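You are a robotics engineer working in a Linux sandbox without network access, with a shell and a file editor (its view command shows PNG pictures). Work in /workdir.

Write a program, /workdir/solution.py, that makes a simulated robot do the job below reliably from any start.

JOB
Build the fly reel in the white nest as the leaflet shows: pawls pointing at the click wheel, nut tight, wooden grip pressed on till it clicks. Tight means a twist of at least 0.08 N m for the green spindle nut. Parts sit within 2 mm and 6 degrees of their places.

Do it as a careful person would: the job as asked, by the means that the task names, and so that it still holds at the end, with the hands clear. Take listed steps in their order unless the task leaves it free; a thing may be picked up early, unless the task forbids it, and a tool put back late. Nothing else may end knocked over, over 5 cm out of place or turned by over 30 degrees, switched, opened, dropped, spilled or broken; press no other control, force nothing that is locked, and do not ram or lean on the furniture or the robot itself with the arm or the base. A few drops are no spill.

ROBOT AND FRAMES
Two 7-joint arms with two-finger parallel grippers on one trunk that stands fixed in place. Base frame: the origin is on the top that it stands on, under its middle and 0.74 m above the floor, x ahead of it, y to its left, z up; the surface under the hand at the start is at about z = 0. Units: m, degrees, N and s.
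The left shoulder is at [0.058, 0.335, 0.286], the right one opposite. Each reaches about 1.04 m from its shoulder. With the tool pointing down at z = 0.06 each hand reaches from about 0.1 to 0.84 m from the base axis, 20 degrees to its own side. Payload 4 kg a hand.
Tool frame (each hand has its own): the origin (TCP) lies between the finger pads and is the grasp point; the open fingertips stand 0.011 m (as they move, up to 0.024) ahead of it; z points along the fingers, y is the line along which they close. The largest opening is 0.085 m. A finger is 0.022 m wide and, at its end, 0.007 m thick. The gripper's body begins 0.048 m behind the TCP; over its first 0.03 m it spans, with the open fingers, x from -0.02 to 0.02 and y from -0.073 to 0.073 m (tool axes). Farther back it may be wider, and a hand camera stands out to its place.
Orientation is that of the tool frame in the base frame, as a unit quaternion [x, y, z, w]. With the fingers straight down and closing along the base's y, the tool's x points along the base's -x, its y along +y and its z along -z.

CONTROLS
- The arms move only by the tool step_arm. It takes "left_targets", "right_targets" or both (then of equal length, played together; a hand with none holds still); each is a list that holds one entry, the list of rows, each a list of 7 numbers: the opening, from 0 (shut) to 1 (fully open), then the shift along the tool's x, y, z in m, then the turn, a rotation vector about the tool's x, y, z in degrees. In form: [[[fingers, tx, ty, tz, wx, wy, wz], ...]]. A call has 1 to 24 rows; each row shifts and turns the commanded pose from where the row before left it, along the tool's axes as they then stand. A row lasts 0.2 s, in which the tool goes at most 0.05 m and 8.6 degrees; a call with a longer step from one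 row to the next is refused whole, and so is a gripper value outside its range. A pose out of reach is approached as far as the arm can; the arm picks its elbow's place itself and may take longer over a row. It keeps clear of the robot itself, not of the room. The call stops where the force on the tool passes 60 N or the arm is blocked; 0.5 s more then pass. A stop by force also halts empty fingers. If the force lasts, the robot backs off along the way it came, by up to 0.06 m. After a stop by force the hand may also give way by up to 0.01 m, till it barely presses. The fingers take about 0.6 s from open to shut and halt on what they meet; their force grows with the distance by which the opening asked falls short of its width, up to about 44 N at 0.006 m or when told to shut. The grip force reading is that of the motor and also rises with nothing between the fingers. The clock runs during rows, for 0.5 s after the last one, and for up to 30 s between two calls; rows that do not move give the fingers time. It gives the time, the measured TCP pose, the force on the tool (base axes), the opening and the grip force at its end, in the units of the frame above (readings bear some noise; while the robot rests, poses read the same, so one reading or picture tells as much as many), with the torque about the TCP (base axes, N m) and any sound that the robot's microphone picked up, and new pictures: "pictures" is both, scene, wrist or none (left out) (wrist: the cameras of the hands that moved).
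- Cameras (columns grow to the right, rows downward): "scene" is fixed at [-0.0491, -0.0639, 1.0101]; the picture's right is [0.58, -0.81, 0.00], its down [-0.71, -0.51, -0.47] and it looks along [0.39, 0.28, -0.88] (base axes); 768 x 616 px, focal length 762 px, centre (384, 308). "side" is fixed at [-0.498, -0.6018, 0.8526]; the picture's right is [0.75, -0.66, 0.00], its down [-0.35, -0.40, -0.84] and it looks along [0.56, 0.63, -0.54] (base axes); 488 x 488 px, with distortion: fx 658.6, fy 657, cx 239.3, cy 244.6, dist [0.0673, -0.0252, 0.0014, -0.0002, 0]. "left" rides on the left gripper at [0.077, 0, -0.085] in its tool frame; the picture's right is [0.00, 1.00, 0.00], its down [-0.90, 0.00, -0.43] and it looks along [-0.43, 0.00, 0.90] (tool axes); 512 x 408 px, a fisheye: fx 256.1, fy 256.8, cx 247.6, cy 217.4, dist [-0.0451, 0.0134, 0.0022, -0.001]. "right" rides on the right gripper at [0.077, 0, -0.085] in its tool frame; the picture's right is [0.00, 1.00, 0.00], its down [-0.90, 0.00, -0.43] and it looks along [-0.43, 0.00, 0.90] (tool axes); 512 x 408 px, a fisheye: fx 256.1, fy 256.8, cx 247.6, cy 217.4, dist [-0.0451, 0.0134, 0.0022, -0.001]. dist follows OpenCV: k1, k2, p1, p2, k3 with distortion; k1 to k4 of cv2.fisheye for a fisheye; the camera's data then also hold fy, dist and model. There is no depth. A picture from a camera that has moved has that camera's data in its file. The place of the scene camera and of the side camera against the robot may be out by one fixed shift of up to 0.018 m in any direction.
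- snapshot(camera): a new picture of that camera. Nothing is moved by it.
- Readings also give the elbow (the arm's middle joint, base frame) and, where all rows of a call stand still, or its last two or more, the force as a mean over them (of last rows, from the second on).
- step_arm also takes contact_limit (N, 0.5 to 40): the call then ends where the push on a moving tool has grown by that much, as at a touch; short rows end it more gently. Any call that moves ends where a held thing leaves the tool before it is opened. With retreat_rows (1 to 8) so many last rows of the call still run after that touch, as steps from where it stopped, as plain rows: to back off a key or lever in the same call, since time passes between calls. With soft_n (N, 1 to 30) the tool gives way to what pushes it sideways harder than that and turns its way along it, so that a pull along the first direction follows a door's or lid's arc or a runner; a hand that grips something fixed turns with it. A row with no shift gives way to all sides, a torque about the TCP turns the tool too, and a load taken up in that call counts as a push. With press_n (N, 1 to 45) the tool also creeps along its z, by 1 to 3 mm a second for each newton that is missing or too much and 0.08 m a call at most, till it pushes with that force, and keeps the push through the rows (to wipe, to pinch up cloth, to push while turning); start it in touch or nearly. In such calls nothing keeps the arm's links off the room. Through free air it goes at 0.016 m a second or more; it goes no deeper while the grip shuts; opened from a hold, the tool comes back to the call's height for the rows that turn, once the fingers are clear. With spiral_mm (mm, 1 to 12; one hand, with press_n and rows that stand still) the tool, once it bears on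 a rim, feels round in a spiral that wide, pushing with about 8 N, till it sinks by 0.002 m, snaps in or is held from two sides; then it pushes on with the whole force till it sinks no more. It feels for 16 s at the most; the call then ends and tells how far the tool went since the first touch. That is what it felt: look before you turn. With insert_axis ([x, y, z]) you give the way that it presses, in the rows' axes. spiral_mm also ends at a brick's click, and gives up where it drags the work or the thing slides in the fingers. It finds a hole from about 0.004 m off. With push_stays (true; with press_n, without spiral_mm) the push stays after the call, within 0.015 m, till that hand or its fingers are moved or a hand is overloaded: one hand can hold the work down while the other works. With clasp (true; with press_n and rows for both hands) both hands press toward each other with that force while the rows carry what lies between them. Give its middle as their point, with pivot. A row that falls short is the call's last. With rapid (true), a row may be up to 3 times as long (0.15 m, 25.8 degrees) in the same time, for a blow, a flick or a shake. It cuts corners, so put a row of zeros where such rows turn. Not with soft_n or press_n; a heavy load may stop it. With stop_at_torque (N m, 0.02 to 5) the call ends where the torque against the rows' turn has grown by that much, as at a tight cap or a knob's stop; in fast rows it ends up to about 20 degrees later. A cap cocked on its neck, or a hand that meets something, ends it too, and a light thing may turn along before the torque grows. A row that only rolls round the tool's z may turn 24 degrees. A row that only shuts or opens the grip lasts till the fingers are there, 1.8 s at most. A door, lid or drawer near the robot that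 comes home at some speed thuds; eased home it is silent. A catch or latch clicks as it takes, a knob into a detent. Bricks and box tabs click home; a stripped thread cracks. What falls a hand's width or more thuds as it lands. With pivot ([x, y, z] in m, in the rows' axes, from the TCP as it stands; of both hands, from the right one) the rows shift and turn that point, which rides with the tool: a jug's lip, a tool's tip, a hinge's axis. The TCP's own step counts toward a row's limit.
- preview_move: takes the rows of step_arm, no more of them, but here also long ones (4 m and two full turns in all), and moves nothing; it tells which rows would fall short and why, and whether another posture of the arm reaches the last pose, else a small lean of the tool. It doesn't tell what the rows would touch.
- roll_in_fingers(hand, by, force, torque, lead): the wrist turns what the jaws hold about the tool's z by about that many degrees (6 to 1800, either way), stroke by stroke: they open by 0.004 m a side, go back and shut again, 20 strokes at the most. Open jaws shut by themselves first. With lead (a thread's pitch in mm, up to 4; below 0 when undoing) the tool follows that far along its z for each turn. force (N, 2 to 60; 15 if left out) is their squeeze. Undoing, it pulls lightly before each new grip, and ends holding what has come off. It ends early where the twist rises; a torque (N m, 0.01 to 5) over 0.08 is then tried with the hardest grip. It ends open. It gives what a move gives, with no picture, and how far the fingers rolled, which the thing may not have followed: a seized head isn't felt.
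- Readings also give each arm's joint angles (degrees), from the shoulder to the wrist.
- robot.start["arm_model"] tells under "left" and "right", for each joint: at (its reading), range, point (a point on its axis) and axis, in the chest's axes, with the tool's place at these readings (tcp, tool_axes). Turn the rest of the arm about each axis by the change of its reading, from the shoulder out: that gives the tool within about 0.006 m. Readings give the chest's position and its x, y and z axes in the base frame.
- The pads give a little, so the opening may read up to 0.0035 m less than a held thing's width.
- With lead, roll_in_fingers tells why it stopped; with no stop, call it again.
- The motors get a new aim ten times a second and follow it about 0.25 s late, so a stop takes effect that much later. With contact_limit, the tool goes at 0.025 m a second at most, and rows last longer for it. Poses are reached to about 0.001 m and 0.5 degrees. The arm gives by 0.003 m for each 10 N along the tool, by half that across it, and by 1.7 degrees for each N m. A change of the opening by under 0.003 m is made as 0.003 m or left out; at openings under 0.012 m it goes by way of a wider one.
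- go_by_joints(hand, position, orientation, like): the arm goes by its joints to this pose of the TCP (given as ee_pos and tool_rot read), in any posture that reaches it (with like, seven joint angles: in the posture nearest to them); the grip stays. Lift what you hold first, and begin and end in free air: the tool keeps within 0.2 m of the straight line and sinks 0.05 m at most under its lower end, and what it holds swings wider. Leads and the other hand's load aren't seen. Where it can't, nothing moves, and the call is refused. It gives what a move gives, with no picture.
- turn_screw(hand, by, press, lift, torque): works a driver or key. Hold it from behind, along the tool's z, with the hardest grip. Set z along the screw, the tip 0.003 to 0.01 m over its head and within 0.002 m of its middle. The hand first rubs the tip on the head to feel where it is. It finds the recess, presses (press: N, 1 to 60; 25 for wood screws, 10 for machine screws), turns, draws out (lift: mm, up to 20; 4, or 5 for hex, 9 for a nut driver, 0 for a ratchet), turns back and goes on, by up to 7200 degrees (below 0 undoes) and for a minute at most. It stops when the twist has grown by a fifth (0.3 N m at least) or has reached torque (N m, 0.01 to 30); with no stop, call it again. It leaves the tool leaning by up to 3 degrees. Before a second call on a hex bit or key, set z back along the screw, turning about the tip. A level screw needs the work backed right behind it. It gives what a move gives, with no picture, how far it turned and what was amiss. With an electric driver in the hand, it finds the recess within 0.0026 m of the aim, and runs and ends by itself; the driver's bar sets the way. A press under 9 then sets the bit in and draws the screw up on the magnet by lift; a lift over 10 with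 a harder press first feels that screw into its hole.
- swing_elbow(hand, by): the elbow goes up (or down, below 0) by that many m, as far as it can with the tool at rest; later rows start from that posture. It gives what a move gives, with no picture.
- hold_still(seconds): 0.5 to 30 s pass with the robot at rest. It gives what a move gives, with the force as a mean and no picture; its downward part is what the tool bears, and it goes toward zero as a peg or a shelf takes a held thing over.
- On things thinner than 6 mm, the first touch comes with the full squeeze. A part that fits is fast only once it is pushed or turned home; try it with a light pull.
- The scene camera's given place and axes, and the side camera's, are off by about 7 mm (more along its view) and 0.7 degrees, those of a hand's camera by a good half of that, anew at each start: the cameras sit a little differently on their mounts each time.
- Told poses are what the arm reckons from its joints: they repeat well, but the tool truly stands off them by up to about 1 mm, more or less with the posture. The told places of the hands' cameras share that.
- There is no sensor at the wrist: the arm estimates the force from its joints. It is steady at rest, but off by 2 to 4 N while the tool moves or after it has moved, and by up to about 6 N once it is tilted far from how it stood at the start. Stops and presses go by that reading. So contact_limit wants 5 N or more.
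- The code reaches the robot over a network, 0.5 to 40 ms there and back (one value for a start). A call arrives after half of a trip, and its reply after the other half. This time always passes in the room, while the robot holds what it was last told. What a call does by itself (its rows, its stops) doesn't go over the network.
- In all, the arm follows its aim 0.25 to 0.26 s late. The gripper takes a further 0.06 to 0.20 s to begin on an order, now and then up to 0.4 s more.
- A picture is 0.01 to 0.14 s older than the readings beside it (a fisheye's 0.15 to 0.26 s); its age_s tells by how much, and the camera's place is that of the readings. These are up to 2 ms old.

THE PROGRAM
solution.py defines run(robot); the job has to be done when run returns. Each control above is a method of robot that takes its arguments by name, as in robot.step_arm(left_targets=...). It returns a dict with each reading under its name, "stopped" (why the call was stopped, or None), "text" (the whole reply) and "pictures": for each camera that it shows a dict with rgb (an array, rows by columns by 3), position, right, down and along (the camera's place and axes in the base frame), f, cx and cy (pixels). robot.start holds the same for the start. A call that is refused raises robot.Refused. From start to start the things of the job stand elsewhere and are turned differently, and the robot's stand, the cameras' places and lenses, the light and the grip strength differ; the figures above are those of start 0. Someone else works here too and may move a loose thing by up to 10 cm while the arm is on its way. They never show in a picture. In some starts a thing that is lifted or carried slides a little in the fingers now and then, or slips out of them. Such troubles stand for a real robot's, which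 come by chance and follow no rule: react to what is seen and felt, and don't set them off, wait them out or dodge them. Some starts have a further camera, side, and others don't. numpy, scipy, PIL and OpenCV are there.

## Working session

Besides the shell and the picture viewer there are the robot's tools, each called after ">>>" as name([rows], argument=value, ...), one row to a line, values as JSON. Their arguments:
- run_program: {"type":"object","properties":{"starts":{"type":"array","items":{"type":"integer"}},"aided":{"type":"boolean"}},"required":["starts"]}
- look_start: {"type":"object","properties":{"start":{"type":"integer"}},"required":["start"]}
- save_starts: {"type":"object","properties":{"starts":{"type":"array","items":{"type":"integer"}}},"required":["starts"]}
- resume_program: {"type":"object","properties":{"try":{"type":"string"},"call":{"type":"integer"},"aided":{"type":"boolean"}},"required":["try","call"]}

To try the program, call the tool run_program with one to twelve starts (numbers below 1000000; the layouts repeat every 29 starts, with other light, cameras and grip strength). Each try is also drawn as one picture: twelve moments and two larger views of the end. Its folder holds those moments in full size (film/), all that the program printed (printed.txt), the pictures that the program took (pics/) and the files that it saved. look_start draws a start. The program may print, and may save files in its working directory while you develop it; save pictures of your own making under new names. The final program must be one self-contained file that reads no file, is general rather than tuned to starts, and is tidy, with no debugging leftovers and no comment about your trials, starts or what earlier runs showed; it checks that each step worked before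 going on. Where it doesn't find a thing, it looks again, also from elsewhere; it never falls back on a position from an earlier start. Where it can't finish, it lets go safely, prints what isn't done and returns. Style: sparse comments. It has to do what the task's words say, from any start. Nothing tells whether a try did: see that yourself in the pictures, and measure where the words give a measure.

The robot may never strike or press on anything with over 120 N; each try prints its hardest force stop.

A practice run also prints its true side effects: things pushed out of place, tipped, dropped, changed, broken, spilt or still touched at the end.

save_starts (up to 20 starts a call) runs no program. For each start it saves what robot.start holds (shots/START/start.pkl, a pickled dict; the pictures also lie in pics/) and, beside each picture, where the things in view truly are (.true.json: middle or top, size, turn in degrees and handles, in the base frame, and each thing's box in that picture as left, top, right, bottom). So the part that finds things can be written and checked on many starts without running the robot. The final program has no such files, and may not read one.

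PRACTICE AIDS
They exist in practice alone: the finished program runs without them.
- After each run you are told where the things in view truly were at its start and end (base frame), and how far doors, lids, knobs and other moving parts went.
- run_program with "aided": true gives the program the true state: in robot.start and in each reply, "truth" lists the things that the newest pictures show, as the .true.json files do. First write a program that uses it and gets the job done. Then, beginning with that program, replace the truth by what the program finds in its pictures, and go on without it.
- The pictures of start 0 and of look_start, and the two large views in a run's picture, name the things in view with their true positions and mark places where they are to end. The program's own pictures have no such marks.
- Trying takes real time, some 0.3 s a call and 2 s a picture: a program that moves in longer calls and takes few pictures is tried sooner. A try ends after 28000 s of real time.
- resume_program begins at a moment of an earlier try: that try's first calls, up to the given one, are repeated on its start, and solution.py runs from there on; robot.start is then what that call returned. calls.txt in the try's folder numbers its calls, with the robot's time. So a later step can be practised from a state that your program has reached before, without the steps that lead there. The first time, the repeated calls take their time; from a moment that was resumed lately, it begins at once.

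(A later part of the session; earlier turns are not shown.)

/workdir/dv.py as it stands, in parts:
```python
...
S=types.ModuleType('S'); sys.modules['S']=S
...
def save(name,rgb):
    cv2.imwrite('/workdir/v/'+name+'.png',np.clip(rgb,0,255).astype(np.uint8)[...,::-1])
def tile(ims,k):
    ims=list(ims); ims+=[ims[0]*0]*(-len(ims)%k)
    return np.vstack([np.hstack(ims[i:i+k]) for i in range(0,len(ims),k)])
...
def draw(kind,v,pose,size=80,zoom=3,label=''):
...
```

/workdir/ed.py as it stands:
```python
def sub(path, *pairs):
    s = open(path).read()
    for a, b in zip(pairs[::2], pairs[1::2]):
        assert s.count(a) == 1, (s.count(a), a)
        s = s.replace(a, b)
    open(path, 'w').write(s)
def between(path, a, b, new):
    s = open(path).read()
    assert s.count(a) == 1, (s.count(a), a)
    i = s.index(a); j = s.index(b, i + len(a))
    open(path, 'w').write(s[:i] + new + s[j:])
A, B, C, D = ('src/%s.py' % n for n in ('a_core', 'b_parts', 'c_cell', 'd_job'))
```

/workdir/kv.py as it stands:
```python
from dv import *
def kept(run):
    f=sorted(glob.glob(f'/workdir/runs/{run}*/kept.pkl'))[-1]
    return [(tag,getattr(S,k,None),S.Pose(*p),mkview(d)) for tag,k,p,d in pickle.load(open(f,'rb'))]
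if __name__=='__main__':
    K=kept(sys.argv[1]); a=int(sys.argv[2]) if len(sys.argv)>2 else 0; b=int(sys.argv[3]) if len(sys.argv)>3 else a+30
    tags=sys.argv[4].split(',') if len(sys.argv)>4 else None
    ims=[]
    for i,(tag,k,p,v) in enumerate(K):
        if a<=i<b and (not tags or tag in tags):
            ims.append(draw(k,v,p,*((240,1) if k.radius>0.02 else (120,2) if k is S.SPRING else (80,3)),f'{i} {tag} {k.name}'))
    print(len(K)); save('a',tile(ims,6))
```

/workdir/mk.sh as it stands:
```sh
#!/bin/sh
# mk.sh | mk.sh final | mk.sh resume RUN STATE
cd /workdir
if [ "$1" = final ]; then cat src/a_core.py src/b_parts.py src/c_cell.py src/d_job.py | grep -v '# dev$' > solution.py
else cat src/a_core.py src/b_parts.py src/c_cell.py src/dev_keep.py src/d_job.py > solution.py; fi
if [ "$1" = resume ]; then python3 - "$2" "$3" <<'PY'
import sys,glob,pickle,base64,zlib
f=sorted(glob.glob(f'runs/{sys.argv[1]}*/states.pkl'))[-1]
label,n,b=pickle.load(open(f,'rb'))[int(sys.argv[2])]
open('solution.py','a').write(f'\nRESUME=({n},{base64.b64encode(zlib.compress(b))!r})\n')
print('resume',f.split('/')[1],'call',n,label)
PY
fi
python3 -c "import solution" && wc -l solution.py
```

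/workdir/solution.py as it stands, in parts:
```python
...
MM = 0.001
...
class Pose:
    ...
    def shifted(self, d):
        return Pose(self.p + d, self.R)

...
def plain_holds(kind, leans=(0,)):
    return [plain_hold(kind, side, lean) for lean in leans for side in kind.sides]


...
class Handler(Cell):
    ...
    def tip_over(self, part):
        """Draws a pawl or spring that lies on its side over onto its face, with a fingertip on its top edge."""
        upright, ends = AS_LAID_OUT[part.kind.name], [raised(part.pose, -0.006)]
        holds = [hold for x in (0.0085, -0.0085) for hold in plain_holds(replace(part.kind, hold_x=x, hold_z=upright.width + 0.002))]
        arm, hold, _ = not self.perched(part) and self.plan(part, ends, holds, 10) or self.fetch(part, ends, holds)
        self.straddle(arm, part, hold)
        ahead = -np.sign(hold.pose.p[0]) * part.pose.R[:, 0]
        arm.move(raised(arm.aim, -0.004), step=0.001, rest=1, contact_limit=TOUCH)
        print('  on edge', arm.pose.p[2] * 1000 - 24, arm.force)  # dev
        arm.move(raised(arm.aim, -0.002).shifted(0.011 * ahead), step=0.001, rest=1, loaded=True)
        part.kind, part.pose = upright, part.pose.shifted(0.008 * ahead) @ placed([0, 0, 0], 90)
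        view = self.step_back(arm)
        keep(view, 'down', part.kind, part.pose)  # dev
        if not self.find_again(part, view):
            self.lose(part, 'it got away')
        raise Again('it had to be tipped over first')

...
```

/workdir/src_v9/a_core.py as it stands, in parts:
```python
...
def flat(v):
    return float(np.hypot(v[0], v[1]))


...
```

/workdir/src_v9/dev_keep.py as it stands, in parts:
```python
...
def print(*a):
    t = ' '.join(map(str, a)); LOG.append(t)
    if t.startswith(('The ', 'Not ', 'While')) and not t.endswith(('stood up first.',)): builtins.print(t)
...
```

>>> resume_program(try="084_start136", call=140, aided=true)

```text
start 136: the program ran to its end; ended at 389 s after 34 calls; force stops 0; side effects: none; picture: runs/085_start136/film.png
truly, at the start (base frame, m): fly reel frame middle [0.355, 0.31, 0.031], turned -176.0 degrees; bronze click wheel middle [0.199, 0.038, 0.004], turned 80.0 degrees; red pawl middle [0.139, 0.002, 0.004], turned -44.0 degrees; pawl spring middle [0.142, 0.152, 0.004], turned -152.0 degrees; small spool bearing middle [0.436, 0.143, 0.004], turned -65.0 degrees; red pawl middle [0.036, -0.083, 0.004], turned 61.0 degrees; pawl spring middle [0.375, 0.207, 0.004], turned -34.0 degrees; small spool bearing middle [0.46, 0.048, 0.004], turned -110.0 degrees; brass bearing spacer middle [0.197, 0.33, 0.007], turned 114.0 degrees; fly reel spool middle [0.366, -0.126, 0.02], turned 40.0 degrees; green spindle nut middle [0.216, 0.187, 0.007], turned -63.0 degrees; wooden grip middle [0.235, -0.034, 0.007], turned 122.0 degrees; care kit leaflet middle [0.551, 0.64, 0.133], turned -92.0 degrees; fly reel leaflet middle [0.593, 0.078, 0.133], turned -92.0 degrees;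 care kit case middle [0.291, 0.602, 0.012], turned -92.0 degrees; knurled rotor nut middle [0.354, -0.26, 0.007], turned -92.0 degrees
truly, at the end (base frame, m): fly reel frame middle [0.331, 0.085, 0.037], turned -90.0 degrees; bronze click wheel middle [0.323, 0.085, 0.016], turned 86.0 degrees; red pawl middle [0.323, 0.064, 0.014], turned -91.0 degrees; pawl spring middle [0.142, 0.152, 0.004], turned -152.0 degrees; small spool bearing middle [0.436, 0.143, 0.004], turned -65.0 degrees; red pawl middle [0.323, 0.105, 0.014], turned 90.0 degrees; pawl spring middle [0.375, 0.207, 0.004], turned -34.0 degrees; small spool bearing middle [0.46, 0.048, 0.004], turned -110.0 degrees; brass bearing spacer middle [0.197, 0.33, 0.007], turned 114.0 degrees; fly reel spool middle [0.366, -0.126, 0.02], turned 40.0 degrees; green spindle nut middle [0.216, 0.187, 0.007], turned -63.0 degrees; wooden grip middle [0.235, -0.034, 0.007], turned 122.0 degrees; orange wax stick middle [0.181, 0.802, 0.028], turned -92.0 degrees; gear brush middle [0.111, 0.784, 0.045], turned -92.0 degrees; green cleaner flask middle [0.112, 0.84, 0.04], turned -92.0 degrees; yellow grease jar middle [0.109, 0.725, 0.021], turned -92.0 degrees
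The pawl once more: it had to be tipped over first.
The pawl once more: it had to be tipped over first.
The fly reel is built.
The verdict: 11 seen; frame z 0.037 tilt 0 odd: [('pawl spring', np.float64(188.7), 62.0, 0), ('small spool bearing', np.float64(128.4), 0, 0), ('pawl spring', np.float64(103.2), 56.0, 0), ('small spool bearing', np.float64(143.2), 0, 0), ('brass bearing spacer', np.float64(276.8), 0, 0), ('fly reel spool', np.float64(216.4), 130.0, 0), ('green spindle nut', np.float64(159.2), 0, 0), ('wooden grip', np.float64(131.2), 0, 86)]
```

```bash
cd /workdir && grep 'on edge' runs/085*/log.txt; ./mk.sh resume 073_start108 2; echo 'ORDER[6:]=[]' >> solution.py
```

```text
  on edge 11.600000000000001 [-0.2 -0.9  2.6]
  on edge 11.399999999999999 [0.9 0.  3.2]
resume 073_start108 call 169 spring
1806 solution.py
```

>>> resume_program(try="073_start108", call=169, aided=true)

```text
start 108: the program ran to its end; ended at 534 s after 69 calls; force stops 0; side effects: none; picture: runs/086_start108/film.png
truly, at the start (base frame, m): fly reel frame middle [0.394, 0.43, 0.031], turned 151.0 degrees; bronze click wheel middle [0.167, -0.003, 0.004], turned 32.0 degrees; red pawl middle [0.341, 0.082, 0.004], turned -21.0 degrees; pawl spring middle [0.452, 0.157, 0.004], turned -171.0 degrees; small spool bearing middle [0.17, 0.422, 0.004], turned -125.0 degrees; red pawl middle [0.095, -0.007, 0.004], turned 22.0 degrees; pawl spring middle [0.222, 0.067, 0.004], turned 172.0 degrees; small spool bearing middle [0.285, 0.358, 0.004], turned -8.0 degrees; brass bearing spacer middle [0.265, -0.004, 0.007], turned -121.0 degrees; fly reel spool middle [0.401, -0.024, 0.02], turned 110.0 degrees; green spindle nut middle [0.201, 0.128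, 0.007], turned 4.0 degrees; wooden grip middle [0.244, 0.159, 0.007], turned 17.0 degrees; knurled rotor nut middle [0.365, -0.157, 0.007], turned -91.0 degrees; rusty bearing middle [0.295, -0.156, 0.006], turned -91.0 degrees; fly reel leaflet middle [0.602, 0.186, 0.133], turned -91.0 degrees; winged drag nut middle [0.415, -0.207, 0.01], turned -91.0 degrees
truly, at the end (base frame, m): fly reel frame middle [0.337, 0.188, 0.037], turned -90.0 degrees; bronze click wheel middle [0.329, 0.188, 0.016], turned 77.0 degrees; red pawl middle [0.329, 0.208, 0.014], turned 91.0 degrees; pawl spring middle [0.325, 0.157, 0.014], turned -90.0 degrees; small spool bearing middle [0.17, 0.422, 0.004], turned -125.0 degrees; red pawl middle [0.329, 0.167, 0.014], turned -91.0 degrees; pawl spring middle [0.333, 0.219, 0.014], turned -91.0 degrees; small spool bearing middle [0.285, 0.358, 0.004], turned -8.0 degrees; brass bearing spacer middle [0.265, -0.004, 0.007], turned -121.0 degrees; fly reel spool middle [0.401, -0.024, 0.02], turned 110.0 degrees; green spindle nut middle [0.201, 0.128, 0.007], turned 4.0 degrees; wooden grip middle [0.244, 0.159, 0.007], turned 17.0 degrees; pink swab carton middle [0.104, 0.748, 0.031], turned -91.0 degrees; white oiler middle [0.103, 0.68, 0.04], turned -91.0 degrees; care kit case middle [0.288, 0.704, 0.012], turned -91.0 degrees; bearing tube middle [0.103, 0.626, 0.029], turned -91.0 degrees
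The spring once more: it had to be tipped over first.
The spring once more: it had to be tipped over first.
The spring once more: it had to be tipped over first.
The spring once more: it had to be tipped over first.
The fly reel is built.
The verdict: 11 seen; frame z 0.037 tilt 0 odd: [('red pawl', np.float64(1.2), 1.0, 180), ('small spool bearing', np.float64(283.5), 0, 0), ('red pawl', np.float64(0.2), 1.0, 180), ('pawl spring', np.float64(0.2), 1.0, 180), ('small spool bearing', np.float64(176.6), 0, 0), ('brass bearing spacer', np.float64(204.2), 0, 0), ('fly reel spool', np.float64(224.9), 160.0, 0), ('green spindle nut', np.float64(153.2), 0, 0), ('wooden grip', np.float64(101.3), 0, 86)]
```

```bash
cd /workdir && grep -h -E 'on edge|  down' runs/08[56]*/log.txt; cat > t.py <<'EOF'
from kv import *
ims=[]
for r in sys.argv[1:]:
  for i,(tag,k,p,v) in enumerate(kept(r)):
    if k in (S.LYING_PAWL,S.LYING_SPRING) or tag=='down':
        t=min((t for t in v.truth if 'pawl' in t['name']),key=lambda t:S.flat(np.array(t['centre'])-p.p))
        ims.append(draw(k,v,p,120,2,f"{i} {tag} {t['yaw']} {t['tilt']} {p.yaw:.0f}")); print(i,tag,t['centre'],end=' | ')
save('a',tile(ims[:24],6))
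EOF
python3 t.py 085 086
```

```text
  down [ 0.32 -0.22  0.6 ] False [-0.1  0.2 -0.1]
  on edge 11.600000000000001 [-0.2 -0.9  2.6]
  down [0.11 0.01 0.1 ] False [ 0.5 -0.7  1.4]
  on edge 11.399999999999999 [0.9 0.  3.2]
  down [ 0.38 -0.32  0.2 ] False [ 0.7 -1.   0. ]
  down [-0.19 -0.22 -0.5 ] False [0.5 1.3 1.2]
  on edge 10.200000000000003 [0.4 1.2 4.2]
  down [-0.27  0.44  0.4 ] False [ 0.1  0.  -0.1]
  on edge 10.899999999999999 [ 0.2 -0.6  2. ]
  down [-0.24  0.44  0.  ] False [ 0.3 -1.8  0.3]
  down [-0.6  -0.13 -0.2 ] False [ 0.4 -0.4  0.5]
  on edge 10.5 [-0.3 -0.7  3.3]
  down [-0.05 -0.23 -0.3 ] False [1.3 0.9 1.2]
  on edge 10.700000000000003 [ 0.  -0.4  3.7]
  down [-0.42 -0.42 -0.4 ] False [-0.1  0.2  0.8]
0 take [0.262, -0.174, 0.005] | 1 take [0.262, -0.174, 0.005] | 2 down [0.26, -0.172, 0.005] | 3 take [0.26, -0.172, 0.005] | 4 take [0.26, -0.172, 0.005] | 5 down [0.26, -0.17, 0.004] | 0 take [0.412, 0.409, 0.003] | 1 take [0.412, 0.409, 0.003] | 2 down [0.412, 0.409, 0.003] | 3 take [0.412, 0.409, 0.003] | 4 take [0.412, 0.409, 0.003] | 5 down [0.411, 0.405, 0.004] | 13 take [0.354, 0.463, 0.003] | 14 take [0.354, 0.463, 0.003] | 15 down [0.354, 0.463, 0.003] | 16 take [0.354, 0.463, 0.003] | 17 take [0.354, 0.463, 0.003] | 18 down [0.356, 0.459, 0.004] | 
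```

View /workdir/v/a.png

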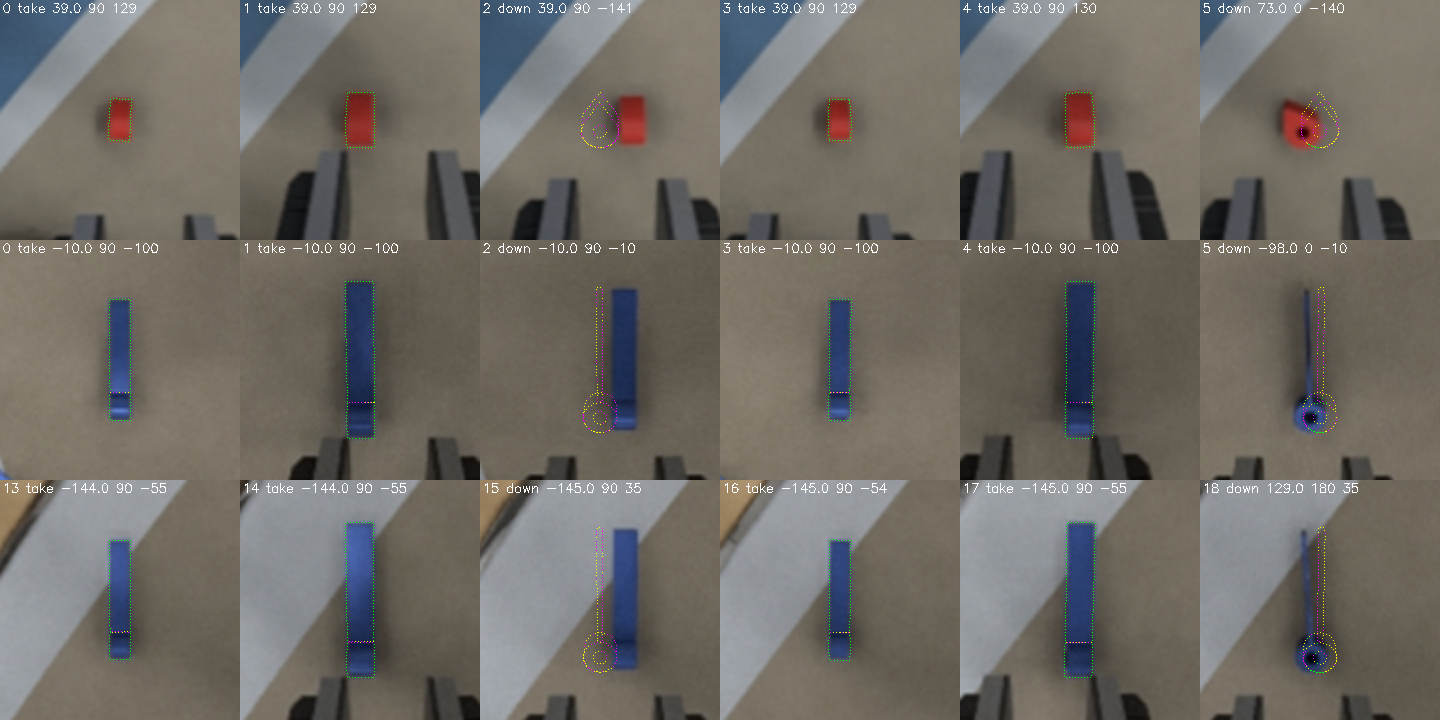

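```bash
cd /workdir && python3 - <<'EOF'
from ed import *
sub(D, "        holds = [hold for x in (0.0085, -0.0085) for hold in plain_holds(replace(part.kind, hold_x=x, hold_z=upright.width + 0.002))]\n",
"""        aside = (9.5, 8.5, 10.2, 7.8)[len(part.failed)] * MM
        holds = [hold for x in (aside, -aside) for hold in plain_holds(replace(part.kind, hold_x=x, hold_z=upright.width + 0.002))]
""", "part.pose.shifted(0.008 * ahead)", "part.pose.shifted(0.01 * ahead)")
EOF
grep -h plan runs/086*/log.txt; ./mk.sh resume 073_start108 2; echo 'ORDER[6:]=[]' >> solution.py
```

```text
plan spring left [-10.  -0.  -0.] [-10.  -0.  -0.] [ 8.5  0.  37.2] 8 1.6 [ 36.  28. -25.  65.  12.  89. -53.]
plan spring left [-10.  -0.  -0.] [-10.  -0.  -0.] [-8.5  0.  37.2] 8 0.0 [-22.  28. -10. 124.  10.  28.  14.]
plan spring left [ 7. -0. -0.] [16. -0. -0.] [ 0.   0.  26.7] 11 3.8 [-22.  28. -11. 124.  11.  28.  12.]
plan spring left [36. -0. -0.] [36. -0. -0.] [ 8.5  0.  37.2] 8 0.1 [ 29.  21.  -7. 130.   6.  29. -57.]
plan spring left [36. -0. -0.] [36. -0. -0.] [-8.5  0.  37.2] 8 0.0 [-23.  24.   2. 131.  -1.  24. -10.]
plan spring left [55. -0. -0.] [196.  -0.  -0.] [ 0.   0.  26.7] 11 4.7 [-23.  25.   0. 131.   0.  24. -12.]
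resume 073_start108 call 169 spring
1807 solution.py
```

>>> resume_program(try="073_start108", call=169, aided=true)

```text
start 108: the program ran to its end; ended at 492 s after 51 calls; force stops 0; side effects: none; picture: runs/087_start108/film.png
truly, at the start (base frame, m): fly reel frame middle [0.394, 0.43, 0.031], turned 151.0 degrees; bronze click wheel middle [0.167, -0.003, 0.004], turned 32.0 degrees; red pawl middle [0.341, 0.082, 0.004], turned -21.0 degrees; pawl spring middle [0.452, 0.157, 0.004], turned -171.0 degrees; small spool bearing middle [0.17, 0.422, 0.004], turned -125.0 degrees; red pawl middle [0.095, -0.007, 0.004], turned 22.0 degrees; pawl spring middle [0.222, 0.067, 0.004], turned 172.0 degrees; small spool bearing middle [0.285, 0.358, 0.004], turned -8.0 degrees; brass bearing spacer middle [0.265, -0.004, 0.007], turned -121.0 degrees; fly reel spool middle [0.401, -0.024, 0.02], turned 110.0 degrees; green spindle nut middle [0.201, 0.128, 0.007], turned 4.0 degrees; wooden grip middle [0.244, 0.159, 0.007], turned 17.0 degrees; knurled rotor nut middle [0.365, -0.157, 0.007], turned -91.0 degrees; rusty bearing middle [0.295, -0.156, 0.006], turned -91.0 degrees; fly reel leaflet middle [0.602, 0.186, 0.133], turned -91.0 degrees; winged drag nut middle [0.415, -0.207, 0.01], turned -91.0 degrees
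truly, at the end (base frame, m): fly reel frame middle [0.337, 0.188, 0.037], turned -90.0 degrees; bronze click wheel middle [0.329, 0.188, 0.016], turned 77.0 degrees; red pawl middle [0.33, 0.209, 0.014], turned 91.0 degrees; pawl spring middle [0.326, 0.157, 0.014], turned 90.0 degrees; small spool bearing middle [0.17, 0.422, 0.004], turned -125.0 degrees; red pawl middle [0.329, 0.168, 0.014], turned -91.0 degrees; pawl spring middle [0.333, 0.219, 0.014], turned 90.0 degrees; small spool bearing middle [0.285, 0.358, 0.004], turned -8.0 degrees; brass bearing spacer middle [0.265, -0.004, 0.007], turned -121.0 degrees; fly reel spool middle [0.401, -0.024, 0.02], turned 110.0 degrees; green spindle nut middle [0.201, 0.128, 0.007], turned 4.0 degrees; wooden grip middle [0.244, 0.159, 0.007], turned 17.0 degrees; pink swab carton middle [0.104, 0.748, 0.031], turned -91.0 degrees; white oiler middle [0.103, 0.68, 0.04], turned -91.0 degrees; care kit case middle [0.288, 0.704, 0.012], turned -91.0 degrees; bearing tube middle [0.103, 0.626, 0.029], turned -91.0 degrees
The spring once more: it had to be tipped over first.
The spring once more: it had to be tipped over first.
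The fly reel is built.
The verdict: 11 seen; frame z 0.037 tilt 0 odd: [('red pawl', np.float64(1.0), 1.0, 180), ('pawl spring', np.float64(1.0), 0.0, 180), ('small spool bearing', np.float64(283.5), 0, 0), ('red pawl', np.float64(1.2), 1.0, 180), ('small spool bearing', np.float64(176.6), 0, 0), ('brass bearing spacer', np.float64(204.2), 0, 0), ('fly reel spool', np.float64(224.9), 160.0, 0), ('green spindle nut', np.float64(153.2), 0, 0), ('wooden grip', np.float64(101.3), 0, 86)]
```

```bash
cd /workdir && ./mk.sh
```

```text
1805 solution.py
```

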